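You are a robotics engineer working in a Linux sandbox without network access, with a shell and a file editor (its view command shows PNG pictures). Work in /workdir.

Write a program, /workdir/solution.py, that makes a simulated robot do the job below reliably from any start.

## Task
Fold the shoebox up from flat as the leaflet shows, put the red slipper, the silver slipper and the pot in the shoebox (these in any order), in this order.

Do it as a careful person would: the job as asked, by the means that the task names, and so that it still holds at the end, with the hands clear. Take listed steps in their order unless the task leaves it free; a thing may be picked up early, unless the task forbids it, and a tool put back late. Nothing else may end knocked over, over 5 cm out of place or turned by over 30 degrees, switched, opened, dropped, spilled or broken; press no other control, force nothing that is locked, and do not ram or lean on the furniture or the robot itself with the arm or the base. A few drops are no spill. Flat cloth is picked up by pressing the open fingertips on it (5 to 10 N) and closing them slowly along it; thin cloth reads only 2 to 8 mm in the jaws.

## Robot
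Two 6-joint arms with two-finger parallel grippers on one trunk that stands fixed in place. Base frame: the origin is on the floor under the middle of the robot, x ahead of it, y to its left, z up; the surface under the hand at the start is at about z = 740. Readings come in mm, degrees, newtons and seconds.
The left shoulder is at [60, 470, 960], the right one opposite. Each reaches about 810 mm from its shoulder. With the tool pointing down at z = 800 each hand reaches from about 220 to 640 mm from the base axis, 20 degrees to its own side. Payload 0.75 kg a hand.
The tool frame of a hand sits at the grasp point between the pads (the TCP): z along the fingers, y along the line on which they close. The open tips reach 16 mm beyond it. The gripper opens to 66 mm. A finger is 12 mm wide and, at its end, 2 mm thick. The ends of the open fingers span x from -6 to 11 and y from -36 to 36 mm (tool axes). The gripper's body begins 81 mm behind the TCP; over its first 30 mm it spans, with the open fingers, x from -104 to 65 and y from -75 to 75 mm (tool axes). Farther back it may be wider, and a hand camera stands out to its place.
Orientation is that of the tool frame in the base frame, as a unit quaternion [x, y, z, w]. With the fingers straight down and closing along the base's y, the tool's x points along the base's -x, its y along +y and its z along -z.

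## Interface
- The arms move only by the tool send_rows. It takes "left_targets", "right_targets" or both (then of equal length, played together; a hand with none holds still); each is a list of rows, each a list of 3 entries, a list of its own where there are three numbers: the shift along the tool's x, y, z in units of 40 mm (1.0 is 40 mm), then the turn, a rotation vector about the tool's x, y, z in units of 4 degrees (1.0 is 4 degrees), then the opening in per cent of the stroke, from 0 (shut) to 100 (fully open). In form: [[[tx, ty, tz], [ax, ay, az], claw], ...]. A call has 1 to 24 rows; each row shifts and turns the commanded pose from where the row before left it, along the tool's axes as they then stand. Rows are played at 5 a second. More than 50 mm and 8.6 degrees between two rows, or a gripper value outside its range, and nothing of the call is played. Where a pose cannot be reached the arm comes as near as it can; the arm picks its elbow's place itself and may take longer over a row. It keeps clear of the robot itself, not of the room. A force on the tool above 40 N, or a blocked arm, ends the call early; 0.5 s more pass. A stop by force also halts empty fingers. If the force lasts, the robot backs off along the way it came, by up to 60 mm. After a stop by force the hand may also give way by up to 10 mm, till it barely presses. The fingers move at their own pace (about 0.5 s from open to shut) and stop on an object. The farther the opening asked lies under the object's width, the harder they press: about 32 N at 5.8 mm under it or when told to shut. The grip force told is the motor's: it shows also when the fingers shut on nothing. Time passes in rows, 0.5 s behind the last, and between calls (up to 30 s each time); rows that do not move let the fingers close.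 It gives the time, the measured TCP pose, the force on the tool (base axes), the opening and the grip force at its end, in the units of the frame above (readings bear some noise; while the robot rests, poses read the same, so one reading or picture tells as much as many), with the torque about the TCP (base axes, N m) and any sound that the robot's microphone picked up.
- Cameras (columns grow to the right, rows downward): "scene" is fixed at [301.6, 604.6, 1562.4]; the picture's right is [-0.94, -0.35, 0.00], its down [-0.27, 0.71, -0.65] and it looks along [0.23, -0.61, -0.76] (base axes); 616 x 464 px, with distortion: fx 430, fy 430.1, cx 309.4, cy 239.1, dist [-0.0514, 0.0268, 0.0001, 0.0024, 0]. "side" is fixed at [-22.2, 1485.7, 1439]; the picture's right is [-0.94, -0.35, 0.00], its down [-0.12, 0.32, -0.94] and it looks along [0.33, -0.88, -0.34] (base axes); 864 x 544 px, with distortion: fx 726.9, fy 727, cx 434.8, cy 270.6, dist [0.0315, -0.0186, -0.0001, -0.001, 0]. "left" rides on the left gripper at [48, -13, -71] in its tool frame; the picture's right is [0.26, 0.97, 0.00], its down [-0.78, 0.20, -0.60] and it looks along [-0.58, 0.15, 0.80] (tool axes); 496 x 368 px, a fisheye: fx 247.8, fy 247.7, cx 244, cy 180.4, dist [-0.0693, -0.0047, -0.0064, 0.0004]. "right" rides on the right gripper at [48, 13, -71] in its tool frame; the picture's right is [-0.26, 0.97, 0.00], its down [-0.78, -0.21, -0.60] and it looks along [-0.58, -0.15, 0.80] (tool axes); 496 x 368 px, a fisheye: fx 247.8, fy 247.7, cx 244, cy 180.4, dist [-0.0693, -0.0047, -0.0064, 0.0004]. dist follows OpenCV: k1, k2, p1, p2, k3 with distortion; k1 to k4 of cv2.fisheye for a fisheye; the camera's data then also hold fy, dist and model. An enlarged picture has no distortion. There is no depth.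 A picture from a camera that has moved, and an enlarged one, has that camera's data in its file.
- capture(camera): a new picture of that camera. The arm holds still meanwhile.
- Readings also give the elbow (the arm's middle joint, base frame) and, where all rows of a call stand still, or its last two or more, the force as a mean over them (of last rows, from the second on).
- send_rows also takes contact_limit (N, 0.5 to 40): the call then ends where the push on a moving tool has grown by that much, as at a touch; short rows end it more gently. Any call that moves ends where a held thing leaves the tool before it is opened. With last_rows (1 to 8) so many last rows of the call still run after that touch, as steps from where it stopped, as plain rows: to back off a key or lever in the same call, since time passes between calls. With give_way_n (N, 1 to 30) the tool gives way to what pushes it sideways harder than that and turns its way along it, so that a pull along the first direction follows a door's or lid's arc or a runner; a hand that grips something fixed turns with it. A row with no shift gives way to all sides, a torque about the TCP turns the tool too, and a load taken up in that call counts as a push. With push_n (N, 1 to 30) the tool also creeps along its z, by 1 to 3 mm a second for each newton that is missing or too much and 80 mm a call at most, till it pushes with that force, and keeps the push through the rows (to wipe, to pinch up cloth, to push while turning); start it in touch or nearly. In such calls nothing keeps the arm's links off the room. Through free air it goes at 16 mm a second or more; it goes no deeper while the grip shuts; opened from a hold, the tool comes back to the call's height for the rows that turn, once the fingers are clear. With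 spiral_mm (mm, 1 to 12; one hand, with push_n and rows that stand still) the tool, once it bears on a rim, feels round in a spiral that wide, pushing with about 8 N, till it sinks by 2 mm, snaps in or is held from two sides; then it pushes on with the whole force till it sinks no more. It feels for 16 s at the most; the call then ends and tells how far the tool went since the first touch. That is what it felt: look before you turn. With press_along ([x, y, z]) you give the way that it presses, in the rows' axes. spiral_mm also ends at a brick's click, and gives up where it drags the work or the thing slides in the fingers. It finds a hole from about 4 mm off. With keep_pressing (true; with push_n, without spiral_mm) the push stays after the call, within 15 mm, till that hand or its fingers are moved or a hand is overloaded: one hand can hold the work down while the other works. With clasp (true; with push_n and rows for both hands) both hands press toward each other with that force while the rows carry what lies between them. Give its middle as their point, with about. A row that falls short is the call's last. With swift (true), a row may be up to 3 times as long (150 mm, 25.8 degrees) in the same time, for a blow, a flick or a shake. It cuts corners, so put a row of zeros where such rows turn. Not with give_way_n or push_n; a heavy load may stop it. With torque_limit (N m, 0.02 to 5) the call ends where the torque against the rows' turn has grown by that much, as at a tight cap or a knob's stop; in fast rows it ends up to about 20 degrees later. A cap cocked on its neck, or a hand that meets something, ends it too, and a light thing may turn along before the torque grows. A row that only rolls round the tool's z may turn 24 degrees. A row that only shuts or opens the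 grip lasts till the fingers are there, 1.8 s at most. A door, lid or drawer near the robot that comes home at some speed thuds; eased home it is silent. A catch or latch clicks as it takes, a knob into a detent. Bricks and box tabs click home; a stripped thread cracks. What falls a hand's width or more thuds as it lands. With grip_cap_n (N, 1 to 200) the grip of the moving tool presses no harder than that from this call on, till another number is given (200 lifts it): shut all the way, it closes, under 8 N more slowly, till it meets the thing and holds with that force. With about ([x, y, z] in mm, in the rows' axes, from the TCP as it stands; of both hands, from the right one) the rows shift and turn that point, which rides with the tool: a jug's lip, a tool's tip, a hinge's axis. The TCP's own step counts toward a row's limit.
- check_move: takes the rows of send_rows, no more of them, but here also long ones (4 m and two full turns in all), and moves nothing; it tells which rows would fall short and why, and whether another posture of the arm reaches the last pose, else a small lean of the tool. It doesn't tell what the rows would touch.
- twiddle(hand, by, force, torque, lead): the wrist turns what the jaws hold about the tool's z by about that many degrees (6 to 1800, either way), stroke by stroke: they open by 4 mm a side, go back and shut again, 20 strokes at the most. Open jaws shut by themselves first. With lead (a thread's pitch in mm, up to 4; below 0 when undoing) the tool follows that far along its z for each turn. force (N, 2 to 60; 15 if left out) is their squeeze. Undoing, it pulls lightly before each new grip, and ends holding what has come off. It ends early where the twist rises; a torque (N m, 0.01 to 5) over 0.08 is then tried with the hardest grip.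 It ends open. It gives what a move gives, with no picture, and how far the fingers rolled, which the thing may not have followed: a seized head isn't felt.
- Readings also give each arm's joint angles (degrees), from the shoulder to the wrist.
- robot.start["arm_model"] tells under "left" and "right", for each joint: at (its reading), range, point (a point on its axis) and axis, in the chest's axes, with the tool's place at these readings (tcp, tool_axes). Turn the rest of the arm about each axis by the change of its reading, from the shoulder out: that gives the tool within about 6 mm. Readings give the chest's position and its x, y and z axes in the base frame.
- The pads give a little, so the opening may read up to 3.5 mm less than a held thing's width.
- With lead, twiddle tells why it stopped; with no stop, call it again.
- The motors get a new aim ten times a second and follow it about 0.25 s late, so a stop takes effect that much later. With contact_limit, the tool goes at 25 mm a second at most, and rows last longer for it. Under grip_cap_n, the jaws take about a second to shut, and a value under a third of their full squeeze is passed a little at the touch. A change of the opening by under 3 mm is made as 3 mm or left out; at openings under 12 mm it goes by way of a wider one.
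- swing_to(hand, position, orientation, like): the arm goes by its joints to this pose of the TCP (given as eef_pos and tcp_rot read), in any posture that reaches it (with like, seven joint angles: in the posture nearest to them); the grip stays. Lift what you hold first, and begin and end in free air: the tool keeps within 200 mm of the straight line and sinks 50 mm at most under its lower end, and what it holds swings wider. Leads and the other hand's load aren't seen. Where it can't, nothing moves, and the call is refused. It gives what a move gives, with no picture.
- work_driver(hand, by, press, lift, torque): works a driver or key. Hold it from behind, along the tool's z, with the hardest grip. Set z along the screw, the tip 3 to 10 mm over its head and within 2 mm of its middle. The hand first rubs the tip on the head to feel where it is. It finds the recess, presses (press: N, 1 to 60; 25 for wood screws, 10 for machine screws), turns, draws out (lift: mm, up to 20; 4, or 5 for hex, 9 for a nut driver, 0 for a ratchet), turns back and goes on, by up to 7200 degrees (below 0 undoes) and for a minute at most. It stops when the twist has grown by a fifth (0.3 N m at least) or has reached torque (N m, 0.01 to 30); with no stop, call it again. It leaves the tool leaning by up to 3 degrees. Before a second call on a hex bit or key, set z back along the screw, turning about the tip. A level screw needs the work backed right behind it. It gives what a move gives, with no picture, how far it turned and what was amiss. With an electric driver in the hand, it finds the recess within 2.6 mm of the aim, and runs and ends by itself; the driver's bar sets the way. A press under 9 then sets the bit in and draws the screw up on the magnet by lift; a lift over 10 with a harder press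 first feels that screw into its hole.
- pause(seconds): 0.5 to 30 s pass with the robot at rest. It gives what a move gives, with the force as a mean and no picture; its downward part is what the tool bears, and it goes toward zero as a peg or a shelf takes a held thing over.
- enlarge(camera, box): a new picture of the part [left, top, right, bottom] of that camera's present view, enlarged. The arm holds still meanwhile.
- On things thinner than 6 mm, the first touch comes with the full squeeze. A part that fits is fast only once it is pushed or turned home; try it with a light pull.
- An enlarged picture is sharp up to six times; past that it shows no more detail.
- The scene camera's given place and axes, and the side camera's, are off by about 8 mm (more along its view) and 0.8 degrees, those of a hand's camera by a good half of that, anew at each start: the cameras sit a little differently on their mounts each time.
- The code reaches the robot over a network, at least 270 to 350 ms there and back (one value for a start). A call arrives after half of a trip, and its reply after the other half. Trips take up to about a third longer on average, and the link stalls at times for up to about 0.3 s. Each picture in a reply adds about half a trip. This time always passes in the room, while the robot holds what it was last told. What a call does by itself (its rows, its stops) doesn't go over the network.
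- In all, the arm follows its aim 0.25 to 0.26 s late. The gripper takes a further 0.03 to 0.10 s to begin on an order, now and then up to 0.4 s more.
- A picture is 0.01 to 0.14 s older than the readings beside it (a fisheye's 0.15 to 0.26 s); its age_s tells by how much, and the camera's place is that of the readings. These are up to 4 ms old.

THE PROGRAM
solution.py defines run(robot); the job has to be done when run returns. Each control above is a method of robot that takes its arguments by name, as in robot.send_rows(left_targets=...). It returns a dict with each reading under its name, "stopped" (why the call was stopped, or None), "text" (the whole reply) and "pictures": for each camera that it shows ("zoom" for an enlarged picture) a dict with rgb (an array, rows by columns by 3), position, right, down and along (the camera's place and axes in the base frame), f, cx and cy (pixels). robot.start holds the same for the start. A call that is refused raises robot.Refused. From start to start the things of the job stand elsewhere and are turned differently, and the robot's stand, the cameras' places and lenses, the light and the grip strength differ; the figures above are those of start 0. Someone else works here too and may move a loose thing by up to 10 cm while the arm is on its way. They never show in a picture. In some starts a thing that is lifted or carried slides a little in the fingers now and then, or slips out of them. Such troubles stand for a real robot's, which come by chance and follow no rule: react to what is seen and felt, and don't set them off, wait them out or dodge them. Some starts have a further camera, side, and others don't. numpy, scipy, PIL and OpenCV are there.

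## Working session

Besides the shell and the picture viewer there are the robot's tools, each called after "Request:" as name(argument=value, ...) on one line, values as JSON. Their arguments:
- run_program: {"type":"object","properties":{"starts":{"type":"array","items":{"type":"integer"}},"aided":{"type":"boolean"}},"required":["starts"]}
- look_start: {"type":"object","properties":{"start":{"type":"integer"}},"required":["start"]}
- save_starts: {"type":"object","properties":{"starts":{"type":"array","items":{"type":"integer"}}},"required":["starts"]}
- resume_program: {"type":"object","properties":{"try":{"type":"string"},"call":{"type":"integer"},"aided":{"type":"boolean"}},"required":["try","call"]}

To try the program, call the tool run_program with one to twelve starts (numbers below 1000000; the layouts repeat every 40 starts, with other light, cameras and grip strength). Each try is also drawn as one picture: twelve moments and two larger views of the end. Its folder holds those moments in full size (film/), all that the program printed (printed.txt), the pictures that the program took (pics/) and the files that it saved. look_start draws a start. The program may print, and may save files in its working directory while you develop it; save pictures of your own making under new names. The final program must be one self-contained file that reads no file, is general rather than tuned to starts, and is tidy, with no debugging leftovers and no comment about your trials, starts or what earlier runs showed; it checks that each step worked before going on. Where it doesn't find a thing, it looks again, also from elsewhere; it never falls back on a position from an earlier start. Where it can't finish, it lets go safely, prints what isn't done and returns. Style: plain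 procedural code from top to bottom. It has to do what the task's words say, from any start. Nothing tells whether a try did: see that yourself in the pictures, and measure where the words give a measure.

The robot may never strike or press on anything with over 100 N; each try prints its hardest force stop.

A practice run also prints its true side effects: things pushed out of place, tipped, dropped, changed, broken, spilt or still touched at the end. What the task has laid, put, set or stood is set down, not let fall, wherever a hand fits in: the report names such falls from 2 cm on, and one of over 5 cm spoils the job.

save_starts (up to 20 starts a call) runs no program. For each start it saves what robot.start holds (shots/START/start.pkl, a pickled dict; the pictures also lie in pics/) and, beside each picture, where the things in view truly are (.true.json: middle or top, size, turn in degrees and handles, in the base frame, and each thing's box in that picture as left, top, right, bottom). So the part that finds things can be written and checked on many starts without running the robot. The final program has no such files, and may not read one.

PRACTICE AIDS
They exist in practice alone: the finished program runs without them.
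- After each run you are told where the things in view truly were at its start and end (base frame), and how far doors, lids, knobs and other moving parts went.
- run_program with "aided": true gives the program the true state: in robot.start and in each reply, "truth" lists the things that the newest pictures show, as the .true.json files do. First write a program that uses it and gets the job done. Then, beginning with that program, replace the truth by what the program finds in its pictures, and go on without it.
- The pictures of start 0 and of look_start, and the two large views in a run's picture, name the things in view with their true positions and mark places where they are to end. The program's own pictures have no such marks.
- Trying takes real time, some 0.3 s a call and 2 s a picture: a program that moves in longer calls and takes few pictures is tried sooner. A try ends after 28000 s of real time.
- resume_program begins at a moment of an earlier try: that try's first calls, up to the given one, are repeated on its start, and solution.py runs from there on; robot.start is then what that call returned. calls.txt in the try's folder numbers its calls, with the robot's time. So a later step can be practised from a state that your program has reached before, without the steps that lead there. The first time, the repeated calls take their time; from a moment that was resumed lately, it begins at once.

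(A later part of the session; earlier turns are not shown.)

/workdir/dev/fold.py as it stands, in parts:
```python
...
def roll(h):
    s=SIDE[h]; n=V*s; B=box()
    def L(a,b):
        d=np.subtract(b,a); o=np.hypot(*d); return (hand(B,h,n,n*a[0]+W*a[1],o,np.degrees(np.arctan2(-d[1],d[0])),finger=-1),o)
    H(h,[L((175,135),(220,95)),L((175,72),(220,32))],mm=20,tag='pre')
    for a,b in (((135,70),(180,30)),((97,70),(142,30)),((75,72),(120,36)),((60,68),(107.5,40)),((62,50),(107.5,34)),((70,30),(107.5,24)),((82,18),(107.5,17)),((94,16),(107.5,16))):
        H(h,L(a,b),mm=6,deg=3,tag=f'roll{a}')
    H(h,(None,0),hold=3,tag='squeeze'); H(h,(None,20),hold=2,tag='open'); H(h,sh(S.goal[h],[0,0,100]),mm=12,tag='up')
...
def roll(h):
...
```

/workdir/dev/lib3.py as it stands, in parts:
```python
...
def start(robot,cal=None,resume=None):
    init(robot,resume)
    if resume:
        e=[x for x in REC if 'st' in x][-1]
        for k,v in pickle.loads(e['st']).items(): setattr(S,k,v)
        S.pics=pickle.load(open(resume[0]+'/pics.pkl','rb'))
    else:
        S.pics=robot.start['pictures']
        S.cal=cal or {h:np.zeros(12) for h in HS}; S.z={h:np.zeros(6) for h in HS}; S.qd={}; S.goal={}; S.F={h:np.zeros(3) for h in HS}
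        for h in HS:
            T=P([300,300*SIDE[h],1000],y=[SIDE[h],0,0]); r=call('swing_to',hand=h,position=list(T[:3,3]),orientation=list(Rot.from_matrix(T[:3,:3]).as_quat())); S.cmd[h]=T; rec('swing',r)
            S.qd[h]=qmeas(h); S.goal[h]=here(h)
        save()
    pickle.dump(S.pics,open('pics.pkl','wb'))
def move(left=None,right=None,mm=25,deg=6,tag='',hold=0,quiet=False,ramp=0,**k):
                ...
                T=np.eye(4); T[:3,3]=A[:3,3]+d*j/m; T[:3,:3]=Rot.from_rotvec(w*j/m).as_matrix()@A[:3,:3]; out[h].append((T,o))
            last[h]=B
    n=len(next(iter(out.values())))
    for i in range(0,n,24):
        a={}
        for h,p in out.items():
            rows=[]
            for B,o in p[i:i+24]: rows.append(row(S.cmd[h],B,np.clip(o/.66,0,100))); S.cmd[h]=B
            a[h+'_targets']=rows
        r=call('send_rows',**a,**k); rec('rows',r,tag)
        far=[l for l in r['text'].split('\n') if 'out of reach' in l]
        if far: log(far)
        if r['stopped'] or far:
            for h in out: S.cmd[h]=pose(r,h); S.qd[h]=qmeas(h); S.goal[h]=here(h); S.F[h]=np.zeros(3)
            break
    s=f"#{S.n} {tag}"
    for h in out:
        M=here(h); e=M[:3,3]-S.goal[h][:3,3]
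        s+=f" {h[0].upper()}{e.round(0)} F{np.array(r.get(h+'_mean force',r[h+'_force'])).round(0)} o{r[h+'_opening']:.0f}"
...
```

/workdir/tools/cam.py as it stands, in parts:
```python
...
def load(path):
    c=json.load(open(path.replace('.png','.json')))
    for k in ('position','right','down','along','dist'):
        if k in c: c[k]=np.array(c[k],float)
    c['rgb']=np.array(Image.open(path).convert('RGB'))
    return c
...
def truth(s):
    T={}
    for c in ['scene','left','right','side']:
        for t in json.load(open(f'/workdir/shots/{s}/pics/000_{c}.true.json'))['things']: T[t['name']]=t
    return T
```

```bash
mkdir -p /workdir/src && cd /workdir/src && cat > a_base.py <<'E'
"""Fold the shoebox as the leaflet shows, then put the two slippers and the pot in it.

Lengths are in mm, forces in N, joint angles in radians and all other angles in degrees.
The box frame has u across the box (away from the robot), v along it (to the left) and z up from the table.
"""
import re
from types import SimpleNamespace

import cv2
import numpy as np
from scipy.ndimage import distance_transform_edt, map_coordinates
from scipy.optimize import least_squares
from scipy.spatial.transform import Rotation

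HANDS = ('left', 'right')
SIDE = {'left': 1, 'right': -1}
OTHER = {'left': 'right', 'right': 'left'}
U, V, W = np.eye(3)
TABLE = 740.0
TIP = 16.0
OPEN = 66.0
NO_FORCE = np.zeros(3)

S = SimpleNamespace()


class Stuck(Exception):
    """The job cannot go on."""


# ---------------------------------------------------------------- geometry

def sin(degrees):
    return np.sin(np.radians(degrees))


def cos(degrees):
    return np.cos(np.radians(degrees))


def about_y(a):
    return np.array([[np.cos(a), 0, np.sin(a)], [0, 1, 0], [-np.sin(a), 0, np.cos(a)]])


def about_z(a):
    return np.array([[np.cos(a), -np.sin(a), 0], [np.sin(a), np.cos(a), 0], [0, 0, 1]])


def heading(degrees):
    return np.array([cos(degrees), sin(degrees), 0])


def frame(rotation, position):
    T = np.eye(4)
    T[:3, :3], T[:3, 3] = rotation, position
    return T


def nudge(x):
    """The frame for a shift x[:3] and a rotation vector x[3:] in degrees."""
    return frame(Rotation.from_rotvec(np.radians(x[3:])).as_matrix(), x[:3])


def on_table(place):
    """The frame of a place (x, y, turn) on the table."""
    return frame(about_z(np.radians(place[2])), [place[0], place[1], TABLE])


def apply(T, points):
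    return np.asarray(points, float) @ T[:3, :3].T + T[:3, 3]


def shifted(T, shift):
    return frame(T[:3, :3], T[:3, 3] + shift)


def tool_pose(point, along, across, offset=0.0):
    """The tool pose with the fingers along `along`, closing along `across`, and `point` level with
    the fingertips, `offset` from their middle."""
    z = along / np.linalg.norm(along)
    y = across - z * (across @ z)
    y = y / np.linalg.norm(y)
    return frame(np.column_stack([np.cross(y, z), y, z]), np.asarray(point, float) - y * offset - z * TIP)


def step_count(A, B, mm, degrees):
    turn = np.degrees(Rotation.from_matrix(B[:3, :3] @ A[:3, :3].T).magnitude())
    return max(1, int(np.ceil(max(np.linalg.norm(B[:3, 3] - A[:3, 3]) / mm, turn / degrees) - 1e-6)))


def between(A, B, share):
    turn = Rotation.from_matrix(B[:3, :3] @ A[:3, :3].T).as_rotvec()
    return frame(Rotation.from_rotvec(turn * share).as_matrix() @ A[:3, :3], A[:3, 3] + (B[:3, 3] - A[:3, 3]) * share)


# ---------------------------------------------------------------- the arms

SHOULDER = {hand: np.array([60, 470 * SIDE[hand], 960.0]) for hand in HANDS}
UPPER_ARM, FOREARM, WRIST_TO_TCP, ELBOW_OFFSET = 305.85, 300.0, 199.8, np.radians(11.23)
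JOINT_LOW = np.radians([-170, -100, 6, -170, -100, -168])
JOINT_HIGH = np.radians([170, 67, 172, 170, 120, 168])
REACH = 578.0
# The platform that carries the arms: its front edge and its top, with a margin.
PLATFORM_X, PLATFORM_Z = 178.0, 865.0
# Outer points of a hand in its tool frame: the rail, the camera and the housing opposite the camera.
HAND_HULL = np.array([[0, 75, -81], [0, -75, -81], [66, 25, -65], [66, -25, -65], [-104, 22, -81], [-104, -22, -81],
                      [0, 38, TIP], [0, -38, TIP], [0, 0, -WRIST_TO_TCP]])
# Joint stiffness (N m per radian), and how far a joint rests off its aim (degrees), at no load and per N m of it.
STIFFNESS = np.array([210, 330, 300, 85, 85, 15.0])
SAG, SAG_PER_LOAD = np.array([0, 0, 0, 0, -0.1, -0.1]), np.array([0, -0.19, -0.09, -0.69, -0.64, 0])
DRAG, DRAG_PER_LOAD = np.array([0.16, 0.63, 0.39, 0.16, 0.2, 0.24]), np.array([0, 0.07, 0, 0.2, 0.19, 0])


def chain(hand, q):
    """The tool pose at the joint angles q, a point on each joint's axis, and the axes."""
    s, shoulder = SIDE[hand], SHOULDER[hand]
    base = about_z(-s * q[0])
    elbow = shoulder + base @ about_y(q[1] + ELBOW_OFFSET) @ W * UPPER_ARM
    forearm = base @ about_y(q[1] + q[2])
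    wrist = elbow + forearm @ W * FOREARM
    rolled = forearm @ about_z(-s * q[3])
    tool = rolled @ about_y(q[4]) @ about_z(-s * q[5])
    points = np.array([shoulder, shoulder, elbow, wrist, wrist, wrist])
    axes = np.array([-s * W, base @ V, base @ V, -s * forearm @ W, rolled @ V, -s * tool @ W])
    return frame(tool, wrist + tool @ W * WRIST_TO_TCP), points, axes


def wrist_reach(hand, T):
    return T[..., :3, 3] - T[..., :3, 2] * WRIST_TO_TCP - SHOULDER[hand]


def joints_for(hand, T):
    """The joint angles for one tool pose or an array of them."""
    s = SIDE[hand]
    x, y, z = np.moveaxis(wrist_reach(hand, T), -1, 0)
    azimuth, out = np.arctan2(y, x), np.hypot(x, y)
    bend = np.arccos(np.clip((out ** 2 + z ** 2 - UPPER_ARM ** 2 - FOREARM ** 2) / (2 * UPPER_ARM * FOREARM), -1, 1))
    raised = np.arctan2(out, z) - np.arctan2(FOREARM * np.sin(bend), UPPER_ARM + FOREARM * np.cos(bend))
    pitch = raised + bend
    ca, sa, cp, sp = np.cos(azimuth), np.sin(azimuth), np.cos(pitch), np.sin(pitch)
    forearm = np.moveaxis(np.array([[ca * cp, sa * cp, -sp], [-sa, ca, 0 * ca], [ca * sp, sa * sp, cp]]), (0, 1), (-2, -1))
    M = forearm @ T[..., :3, :3]
    return np.stack([-s * azimuth, raised - ELBOW_OFFSET, bend + ELBOW_OFFSET, -s * np.arctan2(M[..., 1, 2], M[..., 0, 2]),
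                     np.arccos(np.clip(M[..., 2, 2], -1, 1)), -s * np.arctan2(M[..., 2, 1], -M[..., 2, 0])], -1)


def slack(hand, T):
    """By how much (about mm) the arm can hold these poses within its reach and joints, clear of its platform."""
    q = joints_for(hand, T)
    hull = T[..., :3, :3] @ HAND_HULL.T + T[..., :3, 3:]
    return np.min([REACH - np.linalg.norm(wrist_reach(hand, T), axis=-1),
                   2 * np.degrees(np.minimum(q - JOINT_LOW, JOINT_HIGH - q).min(-1)),
                   2 * (np.degrees(q[..., 4]) - 8),
                   np.maximum(hull[..., 0, :] - PLATFORM_X, hull[..., 2, :] - PLATFORM_Z).min(-1)], axis=0)


def command_for(hand, q, sense, force=NO_FORCE):
    """The pose to command so that the soft joints rest at q and the fingertips push with `force`.
    `sense` (-1 to 1) is the way that each joint last moved, against its friction."""
    T, points, axes = chain(hand, q)

    def torques(at, push):
        return (axes * np.cross(at - points, push)).sum(1) / 1000

    weight = torques(apply(T, [-8, 0, 80 - WRIST_TO_TCP]), -8.83 * W)
    weight[:3] += torques((points[2] + points[3]) / 2, -6.87 * W)[:3]
    weight[:2] += torques((points[1] + points[2]) / 2, -7.85 * W)[:2]
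    lag = SAG + SAG_PER_LOAD * weight + sense * (DRAG + DRAG_PER_LOAD * abs(weight))
    return chain(hand, q + np.radians(lag) + torques(apply(T, W * TIP), force) / STIFFNESS)[0]


def true_pose(hand, q, errors=None):
    """Where the tool truly is at the readings q. The errors are six joint offsets, six of the arm's
    base and six of the camera's mount."""
    errors = S.arm[hand].errors if errors is None else errors
    return base_error(errors) @ chain(hand, q + np.radians(errors[:6]))[0]


def base_error(errors):
    middle = on_table([400, 0, 0])
    return middle @ nudge(errors[6:12]) @ np.linalg.inv(middle)


def readings_for(hand, T):
    errors = S.arm[hand].errors
    return joints_for(hand, np.linalg.inv(base_error(errors)) @ T) - np.radians(errors[:6])


def read_pose(hand):
    return frame(Rotation.from_quat(S.reply[hand + '_tcp_rot']).as_matrix(), S.reply[hand + '_eef_pos'])


def here(hand):
    return true_pose(hand, joints_for(hand, read_pose(hand)))


def opening(hand):
    return S.reply[hand + '_opening']


# ---------------------------------------------------------------- moving

def way(pose=None, jaws=None, force=None):
    """A waypoint. What is left out stays as it was."""
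    return pose, jaws, force


def take_stock(hand):
    """Go on from where the hand is, pushing on nothing."""
    arm = S.arm[hand]
    arm.q, arm.sense, arm.force = joints_for(hand, read_pose(hand)), np.zeros(6), NO_FORCE
    arm.goal = true_pose(hand, arm.q)
    arm.aim = arm.command = command_for(hand, arm.q, 0)


def plan_commands(hand, waypoints, mm, degrees, ease):
    """The commanded poses and openings that lead the true tool through the waypoints.
    Over the first `ease` of them the joints only take up their friction."""
    arm, path = S.arm[hand], []
    for pose, jaws, force in waypoints:
        pose = arm.goal if pose is None else pose
        jaws = arm.jaws if jaws is None else jaws
        force = arm.force if force is None else force
        count = max(step_count(arm.goal, pose, mm, degrees), int(np.linalg.norm(force - arm.force) / 6))
        for share in np.arange(1, count + 1) / count:
            path.append((readings_for(hand, between(arm.goal, pose, share)), arm.jaws + (jaws - arm.jaws) * share,
                         arm.force + (force - arm.force) * share))
        arm.goal, arm.jaws, arm.force = pose, jaws, force
    commands, turnabout = [], np.radians(0.06)
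    if ease:
        sense = 0.8 * np.clip((path[-1][0] - arm.q) / turnabout, -1, 1)
        commands = [(command_for(hand, arm.q, arm.sense + (sense - arm.sense) * k / ease), path[0][1])
                    for k in range(1, ease + 1)]
        arm.sense = sense
    for q, jaws, force in path:
        arm.sense, arm.q = np.clip(arm.sense + (q - arm.q) / turnabout, -1, 1), q
        commands.append((command_for(hand, q, arm.sense, force), jaws))
    return commands


def rows_for(commands):
    """Rows for each hand from its present command on, of equal number, and the command after each row."""
    rows, after = {hand: [] for hand in commands}, {hand: [S.arm[hand].command] for hand in commands}
    for k in range(max(map(len, commands.values()))):
        ends = {hand: c[min(k, len(c) - 1)] for hand, c in commands.items()}
        count = max(step_count(after[hand][-1], end[0], 45, 8) for hand, end in ends.items())
        for hand, (pose, jaws) in ends.items():
            start = after[hand][-1]
            for share in np.arange(1, count + 1) / count:
                after[hand].append(between(start, pose, share))
                step = np.linalg.inv(after[hand][-2]) @ after[hand][-1]
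                turn = np.degrees(Rotation.from_matrix(step[:3, :3]).as_rotvec())
                rows[hand].append([(step[:3, 3] / 40).tolist(), (turn / 4).tolist(), float(np.clip(jaws / OPEN * 100, 0, 100))])
    return rows, after


def note(reply):
    """Keep a reply. A stop takes the push off both arms."""
    S.reply = reply
    S.heard += reply.get('heard') or ''
    if reply['stopped']:
        for hand in HANDS:
            S.arm[hand].command = command_for(hand, joints_for(hand, read_pose(hand)), 0)
    return reply['stopped']


def play(commands, persist, **options):
    """Send the commands. With `persist`, go on when something springs out of the jaws."""
    for hand in HANDS:
        arm = S.arm[hand]
        if hand not in commands and arm.force.any() and not np.allclose(arm.command, arm.aim):
            rows = rows_for({hand: [(arm.aim, arm.jaws)]})[0][hand]
            arm.command = arm.aim
            note(S.robot.send_rows(**{hand + '_targets': rows}))
    rows, after = rows_for(commands)
    for first in range(0, len(next(iter(rows.values()))), 24):
        for hand in rows:
            S.arm[hand].command = after[hand][min(first + 24, len(rows[hand]))]
        stop = note(S.robot.send_rows(**{hand + '_targets': r[first:first + 24] for hand, r in rows.items()}, **options))
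        if stop and persist and 'held thing' in stop:
            done = first + int(re.search(r'row (\d+)', stop).group(1))
            rest = {hand: [(pose, row[2] / 100 * OPEN) for pose, row in zip(after[hand][done:], rows[hand][done - 1:])]
                    for hand in rows}
            return play(rest, persist - 1, **options)
        if stop:
            for hand in rows:
                take_stock(hand)
            return False
    return True


def move_both(paths, mm=15, degrees=7, wait=0, ease=0, persist=4, **options):
    """Lead the hands through their waypoints, by at most `mm` and `degrees` a row. False if they were stopped."""
    commands = {}
    for hand, waypoints in paths.items():
        commands[hand] = plan_commands(hand, waypoints, mm, degrees, ease)
        commands[hand] += commands[hand][-1:] * wait
        S.arm[hand].aim = commands[hand][-1][0]
    return play(commands, persist, **options)


def move(hand, *waypoints, **options):
    return move_both({hand: waypoints}, **options)


def swing(hand, T):
    """Go to T through free air by the joints."""
    arm = S.arm[hand]
    q = readings_for(hand, T)
    sense = np.clip((q - arm.q) / np.radians(0.5), -1, 1)
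    command = command_for(hand, q, sense)
    try:
        reply = S.robot.swing_to(hand=hand, position=command[:3, 3].tolist(), like=np.insert(np.degrees(q), 2, 0).tolist(),
                                 orientation=Rotation.from_matrix(command[:3, :3]).as_quat().tolist())
    except S.robot.Refused:
        return False
    arm.q, arm.sense, arm.goal, arm.force, arm.command, arm.aim = q, sense, T, NO_FORCE, command, command
    if note(reply):
        take_stock(hand)
        return False
    return True


def lifted(T, height):
    """T, raised if need be so that its fingertips are `height` over the table."""
    return shifted(T, W * max(0, TABLE + TIP + height - T[2, 3]))


def rest_pose(hand):
    return tool_pose([330, 380 * SIDE[hand], TABLE + 220], -W, V)


def travel(hand, T, jaws=None, height=110):
    """Rise, and swing to a pose over T."""
    arm = S.arm[hand]
    if arm.goal[2, 3] < TABLE + TIP + height - 1 or arm.force.any():
        move(hand, way(force=NO_FORCE), way(lifted(arm.goal, 20)), way(lifted(arm.goal, height)), mm=25)
    if jaws is not None and abs(jaws - arm.jaws) > 1:
        move(hand, way(jaws=jaws), grip_cap_n=200)
    if not (swing(hand, lifted(T, height)) or swing(hand, rest_pose(hand)) and swing(hand, lifted(T, height))):
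        raise Stuck(f'the {hand} arm cannot get to its place')


def park(hand):
    if not np.allclose(S.arm[hand].goal, rest_pose(hand)):
        travel(hand, rest_pose(hand))


E
cat > b_see.py <<'E'
# ---------------------------------------------------------------- pictures

# The map of the table: its near right corner, its size in cells and the size of a cell.
MAP_X, MAP_Y, MAP_SHAPE, CELL = 60.0, -720.0, (200, 360), 4.0


def picture(camera):
    """A new picture, with the camera's best known pose."""
    shot = S.robot.capture(camera=camera)['pictures'][camera]
    light = np.log(cv2.GaussianBlur(shot['rgb'].astype(np.float32), (0, 0), 0.7) + 8)
    view = SimpleNamespace(camera=camera, lens=shot, pose=camera_frame(shot), light=light)
    view.magenta = light[..., 0] + light[..., 2] - 2 * light[..., 1]
    view.lit = light[..., 0] > np.percentile(light[..., 0], 80) - 1.15
    if camera in HANDS:
        view.q = joints_for(camera, view.pose @ np.linalg.inv(S.arm[camera].mount))
        view.pose = camera_pose(camera, view.q, S.arm[camera].errors)
    return view


def camera_frame(shot):
    axes = np.column_stack([shot['right'], shot['down'], shot['along']])
    return frame(Rotation.from_matrix(axes).as_matrix(), shot['position'])


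def camera_pose(hand, q, errors):
    return true_pose(hand, q, errors) @ nudge(errors[12:]) @ S.arm[hand].mount


def pixels(view, points, pose=None):
    """Where points of the base frame show in the picture; far outside it if they do not."""
    lens, pose = view.lens, view.pose if pose is None else pose
    x, y, z = np.moveaxis((points - pose[:3, 3]) @ pose[:3, :3], -1, 0)
    k = lens.get('dist', np.zeros(5))
    angle = np.arctan2(np.hypot(x, y), z)
    if lens.get('model') == 'fisheye':
        scale = angle * np.polyval([k[3], k[2], k[1], k[0], 1], angle ** 2) / (np.hypot(x, y) + 1e-9)
        a, b, unseen = x * scale, y * scale, angle > 1.0
    else:
        a, b, unseen = x / np.maximum(z, 1), y / np.maximum(z, 1), angle > 0.85
        r2 = a * a + b * b
        gain = np.polyval([k[4], k[1], k[0], 1], r2)
        a, b = a * gain + 2 * k[2] * a * b + k[3] * (r2 + 2 * a * a), b * gain + 2 * k[3] * a * b + k[2] * (r2 + 2 * b * b)
    place = np.stack([lens['f'] * a + lens['cx'], lens.get('fy', lens['f']) * b + lens['cy']], -1)
    place[unseen] = -1000
    return place


def sample(image, places, outside=0.0):
    return map_coordinates(image.astype(np.float32), [places[..., 1], places[..., 0]], order=1, cval=outside)


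def map_points(height=0.0):
    i, j = np.indices(MAP_SHAPE)
    return np.stack([MAP_X + i * CELL, MAP_Y + j * CELL, np.full(MAP_SHAPE, TABLE + height)], -1)


def on_map(layer, points):
    """The values of a map at points of the base frame."""
    return map_coordinates(layer, [(points[..., 0] - MAP_X) / CELL, (points[..., 1] - MAP_Y) / CELL], order=1, mode='nearest')


# ---------------------------------------------------------------- the box

CARD = 1.7
HALF_WIDTH, HALF_LENGTH, EAR_HINGE, WALL = 76.0, 105.7, 103.4, 57.0
WALL_EDGE, FLAP_EDGE = 133.2, 223.0
WALL_NAME = {-1: 'front', 1: 'back'}


def box_panels():
    """Each panel of the blank: its parent, the direction in which it leaves it, its hinge's distance
    from the middle, and its outline as it lies flat, beginning at one end of the hinge."""
    panels = {'floor': (None, U, 0, [(-76, -105.7), (76, -105.7), (76, 105.7), (-76, 105.7)])}
    ear = np.array([(131.7, 103.4), (128.5, 152), (116, 174.3), (82, 174.3), (78.3, 170.5), (78.3, 103.4)])
    for across, wall in WALL_NAME.items():
        outline = np.array([(76, -103.4), (133.2, -103.4), (133.2, 103.4), (76, 103.4)]) * [across, 1]
        panels[wall] = ('floor', U * across, HALF_WIDTH, outline)
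        for hand, s in SIDE.items():
            panels[f'{hand} {wall} ear'] = (wall, V * s, EAR_HINGE, ear * [across, s])
    for hand, s in SIDE.items():
        parent = 'floor'
        for name, near, far, wide, narrow in (('outer', 105.7, 162.7, 77.2, 77.2), ('top', 162.7, 167.6, 74.5, 74.5),
                                              ('inner', 167.6, 223, 74.5, 71)):
            outline = np.array([(wide, near), (narrow, far), (-narrow, far), (-wide, near)]) * [1, s]
            panels[f'{hand} {name}'] = (parent, V * s, near, outline)
            parent = f'{hand} {name}'
    return {name: SimpleNamespace(parent=parent, out=out, hinge=hinge, outline=np.c_[outline, np.zeros(len(outline))])
            for name, (parent, out, hinge, outline) in panels.items()}


PANELS = box_panels()


def panel_frames(place, folds):
    """For each panel, the frame that carries its flat outline to where it stands."""
    frames = {}
    for name, panel in PANELS.items():
        if panel.parent is None:
            frames[name] = shifted(on_table(place), W * CARD / 2)
        else:
            turn = Rotation.from_rotvec(np.cross(panel.out, W) * np.radians(folds[name])).as_matrix()
            frames[name] = frames[panel.parent] @ frame(turn, (np.eye(3) - turn) @ panel.out * panel.hinge)
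    return frames


def faces(eye, place, folds):
    """As panel_frames, for the face of each panel that is turned to the eye."""
    return {name: shifted(T, T[:3, 2] * CARD / 2 * np.sign((eye - T[:3, 3]) @ T[:3, 2]))
            for name, T in panel_frames(place, folds).items()}


def cast(eye, points):
    """The points of the table that these points hide from the eye."""
    return (eye + (points - eye) * ((eye[2] - TABLE) / (eye[2] - points[..., 2:])))[..., :2]


def shadow(eye, place, folds, cell, size):
    """The part of the table that the box hides from the eye, as a square map round the box's middle."""
    mask = np.zeros((size, size), np.uint8)
    for name, T in faces(eye, place, folds).items():
        corners = (cast(eye, apply(T, PANELS[name].outline)) - place[:2]) / cell + size // 2
        cv2.fillConvexPoly(mask, np.round(corners[:, ::-1] * 16).astype(np.int32), 1, shift=4)
    return mask


def edge_marks(name):
    """Marks along a flat panel's edges: each a point, one beside it on the edge and one inside the panel."""
    outline, marks = PANELS[name].outline, []
    for a, b in zip(outline, np.roll(outline, -1, 0)):
        length = np.linalg.norm(b - a)
        if length < 9:
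            continue
        along = (b - a) / length
        inward = np.cross(W, along) * np.sign(np.cross(W, along) @ (outline.mean(0) - a))
        for point in a + np.linspace(2.5, length - 2.5, int(length / 4))[:, None] * along:
            tab = abs(point[1]) > FLAP_EDGE - 1 and 24 < abs(point[0]) < 57
            if not tab:
                marks.append([point, point + along, point + inward])
    return np.array(marks)


MARKS = {name: edge_marks(name) for name in PANELS}


def outline_marks(eye, place, folds):
    """For each panel, the marks that the eye sees against the table."""
    mask, chosen = shadow(eye, place, folds, 1.0, 900), {}
    for name, T in faces(eye, place, folds).items():
        point, beside, inside = np.moveaxis(cast(eye, apply(T, MARKS[name])), 1, 0)
        normal = (beside - point)[:, ::-1] * [1, -1]
        normal /= np.linalg.norm(normal, axis=1, keepdims=True) + 1e-9
        depth = (normal * (inside - point)).sum(1)
        free = abs(depth) > 0.2
        for distance in (3, 7):
            beyond = point - normal * np.sign(depth)[:, None] * distance - place[:2] + 450
            free &= map_coordinates(mask, beyond.T, order=0) == 0
        chosen[name] = MARKS[name][free]
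    return chosen


def search_box(views, place, folds, shift, turn):
    """The place within `shift` and `turn` of the given one where the box best covers the pink in the pictures."""
    size, best = 161, (-np.inf, place)
    pink = 0
    for view in views:
        evidence = np.clip((view.magenta - 0.05) / 0.1, -1, 1) * view.lit
        pink = pink + sample(evidence, pixels(view, map_points()))
    pink = np.pad(np.clip(pink, -1, 1), size // 2)
    near = np.linalg.norm(map_points()[..., :2] - place[:2], axis=-1) <= shift
    for angle in place[2] + np.arange(-turn, turn + 1, 3):
        mask = shadow(views[0].pose[:3, 3], np.r_[place[:2], angle], folds, CELL, size)
        template = 2.0 * mask - cv2.dilate(mask, np.ones((17, 17), np.uint8))
        score = np.where(near, cv2.matchTemplate(pink, template.astype(np.float32), cv2.TM_CCORR) / abs(template).sum(), -1)
        cell = np.unravel_index(score.argmax(), MAP_SHAPE)
        if score[cell] > best[0]:
            best = score[cell], np.r_[map_points()[cell][:2], angle]
    return best[1], best[0]


def fit_edges(view, project, spread, radii):
    """Find the parameters x, of about the given spread, that lay the marks project(x) on the edges of the pink.
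    Gives them, their covariance, and for each mark whether it could be seen and whether it lies on an edge."""
    x = np.zeros(len(spread))
    for radius in radii:
        point, beside, inside = np.moveaxis(project(x), 1, 0)
        normal = (beside - point)[:, ::-1] * [1, -1]
        normal /= np.linalg.norm(normal, axis=1, keepdims=True) + 1e-9
        normal *= -np.sign((normal * (inside - point)).sum(1, keepdims=True))
        offsets = np.arange(-radius - 1.5, radius + 1.6, 0.5)
        line = point[:, None] + normal[:, None] * offsets[:, None]
        magenta, lit = np.minimum(sample(view.magenta, line), 0.45), sample(view.lit, line) > 0.5
        visible = lit[:, 6:] & lit[:, :-6]
        fall = (magenta[:, :-6] - magenta[:, 6:]) * visible * (magenta[:, 6:] < 0.15)
        found = fall.max(1) > max(0.08, 0.4 * np.percentile(fall.max(1), 90))
        peak = np.maximum(fall - 0.6 * fall.max(1, keepdims=True), 0) * (abs(np.arange(fall.shape[1]) - fall.argmax(1)[:, None]) <= 4)
        target = point + normal * ((peak @ offsets[3:-3]) / (peak.sum(1) + 1e-9))[:, None]
        prior = np.diag((max(1, radius / 2) / spread) ** 2)
        for _ in range(3):
            now = project(x)[:, 0]
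            miss = ((now - target) * normal).sum(1)
            slope = np.stack([((project(x + step)[:, 0] - now) * normal).sum(1) / 0.05 for step in np.eye(len(x)) * 0.05], 1)
            weight = found * (abs(slope).max(1) < 100) / (1 + (miss / max(0.6, radius / 4)) ** 2)
            information = slope.T @ (slope * weight[:, None]) + prior
            x -= np.linalg.solve(information, slope.T @ (weight * miss) + prior @ x)
    return x, np.linalg.inv(information), visible.mean(1) > 0.8, found & (abs(miss) < 1.5)


# ---------------------------------------------------------------- finding the blank and calibrating the hands

# Poses for calibration: the camera's u, v and height over the blank, the way it faces, and the hand's lean
# toward that way and to the left of it. They are given for the left hand.
CALIBRATION_VIEWS = ((0, 170, 320, -90, 0, 0), (-30, 130, 290, 0, 10, 0), (0, 110, 290, 80, 20, 0), (-40, 60, 210, 45, 0, 22),
                     (0, 210, 220, -90, -22, 0), (-90, 100, 210, -30, -10, -20), (60, 140, 220, -140, 15, 20),
                     (40, 130, 300, -185, 15, 0))
ERROR_SPREAD = np.array([0.4, 0.4, 0.4, 2, 2.5, 2, 5, 5, 2, 0.3, 0.3, 0.3, 4, 4, 4, 0.5, 0.5, 0.5])


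def view_pose(hand, eye, facing, lean, side_lean=0):
    """A tool pose with the camera at `eye`, or as near to it as the arm can bring it."""
    back = W + np.tan(np.radians(lean)) * heading(facing) + np.tan(np.radians(side_lean)) * heading(facing + 90)
    T = tool_pose(NO_FORCE, -back, heading(facing + 90))
    T = shifted(T, eye - apply(T, S.arm[hand].mount[:3, 3]))
    shifts = np.array([r * heading(a) for r in range(0, 300, 10) for a in range(0, 360, 15)])
    poses = np.repeat(T[None], len(shifts), 0)
    poses[:, :3, 3] += shifts
    return poses[np.argmax(np.minimum(slack(hand, poses), 5))]


def find_blank():
    """Roughly where the flat blank lies."""
    views = [picture('scene')]
    for ahead, aside in ((350, 200), (450, 300), (300, 450)):
        for hand, s in SIDE.items():
            travel(hand, view_pose(hand, np.array([ahead, aside * s, TABLE + 360]), -80 * s, 5), OPEN)
            views.append(picture(hand))
            park(hand)
        place, score = search_box(views, np.array([400.0, 0, 0]), S.folds, 400, 90)
        if score > 0.4:
            return place
    raise Stuck('the flat shoebox is not to be seen')


def measure_camera(view):
    """The camera's pose in the frame of the flat blank, and its covariance; None if the blank does not show well."""
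    place = search_box([view], S.place, S.folds, 120, 12)[0]
    chosen = outline_marks(view.pose[:3, 3], place, S.folds)
    marks = apply(shifted(on_table(place), W * CARD), np.concatenate(list(chosen.values())))
    pivot = shifted(np.eye(4), W * 250)

    def pose(x):
        return view.pose @ pivot @ nudge(x) @ np.linalg.inv(pivot)

    x, covariance, visible, matched = fit_edges(view, lambda x: pixels(view, marks, pose(x)), np.array([20.0] * 3 + [4] * 3),
                                                (16, 12, 8, 5, 3, 3))
    if matched.sum() < max(50, 0.5 * visible.sum()):
        return None
    return SimpleNamespace(view=view, pose=np.linalg.inv(on_table(place)) @ pose(x) @ pivot, pivot=pivot,
                           whiten=np.linalg.inv(np.linalg.cholesky(covariance + np.diag([0.5] * 3 + [0.1] * 3) ** 2)))


def fit_errors(sights):
    """Fit the blank's place and both arms' errors to the measured camera poses. Gives each sight's misfit."""
    def misfits(x):
        errors, rows = dict(zip(HANDS, x[3:].reshape(2, -1))), []
        for sight in sights:
            hand = sight.view.camera
            off = np.linalg.inv(on_table(x[:3]) @ sight.pose) @ camera_pose(hand, sight.view.q, errors[hand]) @ sight.pivot
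            rows.append(sight.whiten @ np.r_[off[:3, 3], np.degrees(Rotation.from_matrix(off[:3, :3]).as_rotvec())])
        return np.array(rows)

    start = np.r_[S.place, S.arm['left'].errors, S.arm['right'].errors]
    x = least_squares(lambda x: np.r_[misfits(x).ravel(), x[3:] / np.tile(ERROR_SPREAD, 2)], start,
                      loss='soft_l1', f_scale=2, max_nfev=12).x
    S.place = x[:3]
    for hand, errors in zip(HANDS, x[3:].reshape(2, -1)):
        S.arm[hand].errors = errors
        S.arm[hand].goal = true_pose(hand, S.arm[hand].q)
    return np.sqrt((misfits(x) ** 2).mean(1))


def calibrate():
    """Learn from pictures of the blank how far the hands truly are from their readings. Gives the pictures."""
    for _ in range(3):
        S.place, views, sights = find_blank(), [], []
        for hand, s in SIDE.items():
            for u, v, height, facing, lean, side_lean in CALIBRATION_VIEWS:
                eye = apply(on_table(S.place), [u, v * s, height])
                travel(hand, view_pose(hand, eye, facing * s, lean, side_lean * s))
                views.append(picture(hand))
                sight = measure_camera(views[-1])
                if sight:
                    sights.append(sight)
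                    if sum(other.view.camera == hand for other in sights) in (1, 3):
                        fit_errors(sights)
            park(hand)
        if not sights:
            continue
        misfit = fit_errors(sights)
        good = [sight for sight, value in zip(sights, misfit) if value < 2.5]
        if all(sum(sight.view.camera == hand for sight in good) >= 6 for hand in HANDS):
            fit_errors(good)
            for view in views:
                view.pose = camera_pose(view.camera, view.q, S.arm[view.camera].errors)
            return views
        for hand in HANDS:
            S.arm[hand].errors = np.zeros(18)
            S.arm[hand].goal = true_pose(hand, S.arm[hand].q)
    raise Stuck('the hands cannot be calibrated on the flat shoebox')


def begin(robot):
    S.robot, S.reply, S.heard, S.arm = robot, robot.start, '', {}
    S.folds = {name: 0.0 for name in PANELS if name != 'floor'}
    for hand in HANDS:
        mount = np.linalg.inv(read_pose(hand)) @ camera_frame(robot.start['pictures'][hand])
        S.arm[hand] = SimpleNamespace(mount=mount, errors=np.zeros(18), jaws=opening(hand))
        take_stock(hand)
    for hand in HANDS:
        park(hand)


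E
cat > /workdir/dev/wrap.py <<'E'
import sys,os,pickle,types,glob,time,inspect,traceback,copy
import numpy as np
np.set_printoptions(precision=1,suppress=True,linewidth=250)
def source(): return ''.join(open(f).read() for f in sorted(glob.glob('/workdir/src/[a-z]_*.py')))
def load(keep=False):
    m=types.ModuleType('sol'); src=source(); sys.modules['sol']=m
    if keep: open('sol_used.py','w').write(src)
    exec(compile(src,os.path.abspath('sol_used.py') if keep else 'sol','exec'),m.__dict__); return m
LOG=None
def log(*a): print(*a,file=LOG,flush=True)
def short(t): return ''.join(w[0] for w in t['name'][8:].split()).upper()
ORDER=('FW','BW','LFE','LBE','RFE','RBE','LOW','LWT','LIW','ROW','RWT','RIW')
def true_place(T):
    b=T['shoebox']; a0=np.radians((b['yaw']+180)%180-90); H={short(t):t for t in T.values() if 'pivot' in t}
    M={'FW':(-76,0),'BW':(76,0),'LOW':(0,105.7),'ROW':(0,-105.7)}
    p=np.array([(0,0)]+[M[k] for k in M if k in H],float); q=np.array([b['centre'][:2]]+[H[k]['pivot'][:2] for k in M if k in H],float)
    pc,qc=p.mean(0),q.mean(0); a=np.angle((((q-qc)@[1,1j])*np.conj((p-pc)@[1,1j])).sum()+8000*np.exp(1j*a0)); c=qc@[1,1j]-np.exp(1j*a)*(pc@[1,1j])
    return np.array([c.real,c.imag,np.degrees(a)])
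class Spy:
    def __init__(s,robot,m,n=0):
        s.r=robot; s.m=m; s.n=n; s.start=robot.start; s.Refused=robot.Refused; s.T={}; s.last=''; s.place=None; s.t=0; s.shots=[]; s.eat(robot.start)
    def eat(s,r):
        T={t['name']:t for t in r.get('truth',[])}; s.T.update(T); s.t=r.get('time',s.t)
        if 'shoebox' in T: s.place=true_place(T)
    def folds(s): return {short(t):t['now'] for t in s.T.values() if 'now' in t}
    def state(s):
        if s.place is None: return ''
        F=s.folds(); return f"[{s.place[0]:.0f} {s.place[1]:.0f} {s.place[2]:.1f}] "+' '.join(f"{k}={F[k]:.0f}" for k in ORDER if k in F and abs(F[k])>.6)
    def __getattr__(s,name):
        def f(**k):
            fr=[x for x in traceback.extract_stack() if x.filename.endswith('sol_used.py')]
            who=[x for x in fr if x.name not in ('play','move_both','move','swing','picture','travel','park','<listcomp>')]
            tag=f'{who[-1].name}:{who[-1].lineno}' if who else ''
            try: r=getattr(s.r,name)(**k)
            except s.Refused as e: s.n+=1; log(f'#{s.n} {tag} {name} REFUSED',str(e)[:200]); raise
            s.n+=1; s.eat(r); S=s.m.S; out=''
            if name=='capture':
                s.shots.append(dict(n=s.n,tag=tag,camera=k['camera'],T=copy.deepcopy(s.T),place=s.place,folds=s.folds(),S=snap(S),pic=r['pictures'][k['camera']]))
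                pickle.dump(s.shots.pop(),open(f'shot_{s.n:04d}.pkl','wb'))
            if 'time' in r:
                old=S.reply; S.reply=r
                for h in ('left','right'):
                    if h+'_targets' in k:
                        e=s.m.here(h)[:3,3]-S.arm[h].goal[:3,3]; out+=f" {h[0].upper()}{e.round(0)} F{np.array(r[h+'_force']).round(0)} o{r[h+'_opening']:.1f}/{r[h+'_finger_force']:.0f}"
                S.reply=old
            far=[l for l in r.get('text','').split('\n') if 'out of reach' in l or 'falls short' in l or 'fell short' in l]
            st=s.state(); new=' '.join(x for x in st.replace(' ','_',2).split() if x not in s.last.replace(' ','_',2).split()); s.last=st
            log(f"#{s.n} {s.t:.0f}s {tag} {name[:4] if name!='send_rows' else ''}{out}".replace('. ',' ').replace('.]',']'),new,('STOP '+r['stopped'][:100]) if r.get('stopped') else '',r.get('heard') or '',*far)
            return r
        return f
def snap(S): return pickle.dumps({k:v for k,v in vars(S).items() if k not in ('robot','reply')}|{'reply':{k:v for k,v in S.reply.items() if k not in('pictures','truth','text')}})
def setup(robot,resume=None,stages=()):
    global LOG; LOG=open('log.txt','w'); m=load(True); spy=Spy(robot,m,resume[1] if resume else 0)
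    if resume:
        vars(m.S).update(pickle.load(open(f'/workdir/runs/{resume[0]}/state_{resume[1]:04d}.pkl','rb'))); m.S.robot=spy
    def stage(name):
        g=getattr(m,name)
        def f(*a,**k):
            open(f'state_{spy.n:04d}.pkl','wb').write(snap(m.S)); log(f'> {name}{a} @{spy.n} {spy.state()}'); r=g(*a,**k)
            log(f'< {name} @{spy.n} ->',r if isinstance(r,(bool,np.bool_,float,int,str,type(None))) else '',f'est {m.S.place}' if hasattr(m.S,'place') else '',spy.state()); open(f'state_{spy.n:04d}.pkl','wb').write(snap(m.S)); return r
        setattr(m,name,f)
    for n in stages: stage(n)
    m.print=lambda *a:(log('PRINT',*a),print(*a))
    return m,spy
E
cat > /workdir/solution.py <<'E'
import sys; sys.path.insert(0,'/workdir/dev')
import wrap, pickle, numpy as np
from wrap import log
def run(robot):
    m,spy=wrap.setup(robot,stages=('find_blank','calibrate'))
    fe=m.fit_errors
    def fit(s):
        r=fe(s); log('FIT',len(s),r,m.S.place,m.S.arm['left'].errors,m.S.arm['right'].errors); return r
    m.fit_errors=fit
    m.begin(spy); views=m.calibrate(); pickle.dump(views,open('views.pkl','wb'))
E
cd /workdir; cat > /tmp/t.py <<'E'
import sys; sys.path[:0]=['/workdir/dev','/workdir/tools']
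import wrap,pickle,time,numpy as np,types
m=wrap.load(); import kin
q=np.radians([40,30,100,20,45,-70]); 
for h in m.HANDS:
    T=m.chain(h,q)[0]; print(abs(T-kin.fk(h,q)).max(), np.degrees(m.joints_for(h,T)), m.slack(h,T), m.slack(h,np.array([T,T])))
import os; os.chdir('/tmp'); import lib3
for h in m.HANDS:
    z=np.array([1,-1,1,-1,1,-1.]); F=np.array([3,4,-10.]); print(abs(m.command_for(h,q,z,F)-kin.fk(h,q+lib3.lag(h,q,z)+kin.jac(h,q,(0,0,16))[:3].T@F/lib3.KP)).max())
from cam import truth
for s in range(0,40,3):
    st=pickle.load(open(f'/workdir/shots/{s}/start.pkl','rb'))
    m.S.robot=types.SimpleNamespace(start=st,capture=lambda camera:st); m.park=lambda h:0; m.begin(m.S.robot)
    t=time.time(); v=[m.picture(c) for c in ('scene','left','right')]; p,sc=m.search_box(v,np.array([400.,0,0]),m.S.folds,400,90); tp=wrap.true_place(truth(s)); t1=time.time()-t
    m.S.place=p; r=[m.measure_camera(x) is not None for x in v[1:]]
    print(s,p-tp,round(sc,2),r,round(t1,2),round(time.time()-t-t1,2))
E
python /tmp/t.py
```

```text
0.0 [ 40.  30. 100.  20.  45. -70.] 74.0 [74. 74.]
0.0 [ 40.  30. 100.  20.  45. -70.] 74.0 [74. 74.]
0.003412289083257747
0.0034313371693315275
0 [ 18.4 -18.6  -0.9] 0.88 [True, True] 0.51 0.34
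3 [  0.  -17.    0.3] 0.85 [True, True] 0.76 0.36
6 [ 11.2 -14.7   0. ] 0.84 [True, True] 0.71 0.33
9 [-13.    3.8   2.2] 0.9 [True, True] 0.56 0.35
12 [-15.8   5.    0.2] 0.88 [True, True] 0.7 0.34
15 [-12.2  -2.8   0.1] 0.85 [True, True] 0.62 0.18
18 [ 5.2 21.  -0.9] 0.92 [True, True] 0.44 0.2
21 [ 1.4  8.  -1. ] 0.91 [True, True] 0.42 0.2
24 [-3.  -2.6 -1.1] 0.84 [True, True] 0.45 0.22
27 [  7.  -21.6   2.2] 0.89 [True, True] 0.5 0.2
30 [-2.4 -9.4 -0.3] 0.93 [True, True] 0.43 0.18
33 [-1.7 -3.7  0.2] 0.91 [True, True] 0.48 0.36
36 [-4.6  5.  -0.8] 0.9 [True, True] 0.43 0.26
39 [ 0.8  4.9 -1.7] 0.87 [True, True] 0.62 0.22
```

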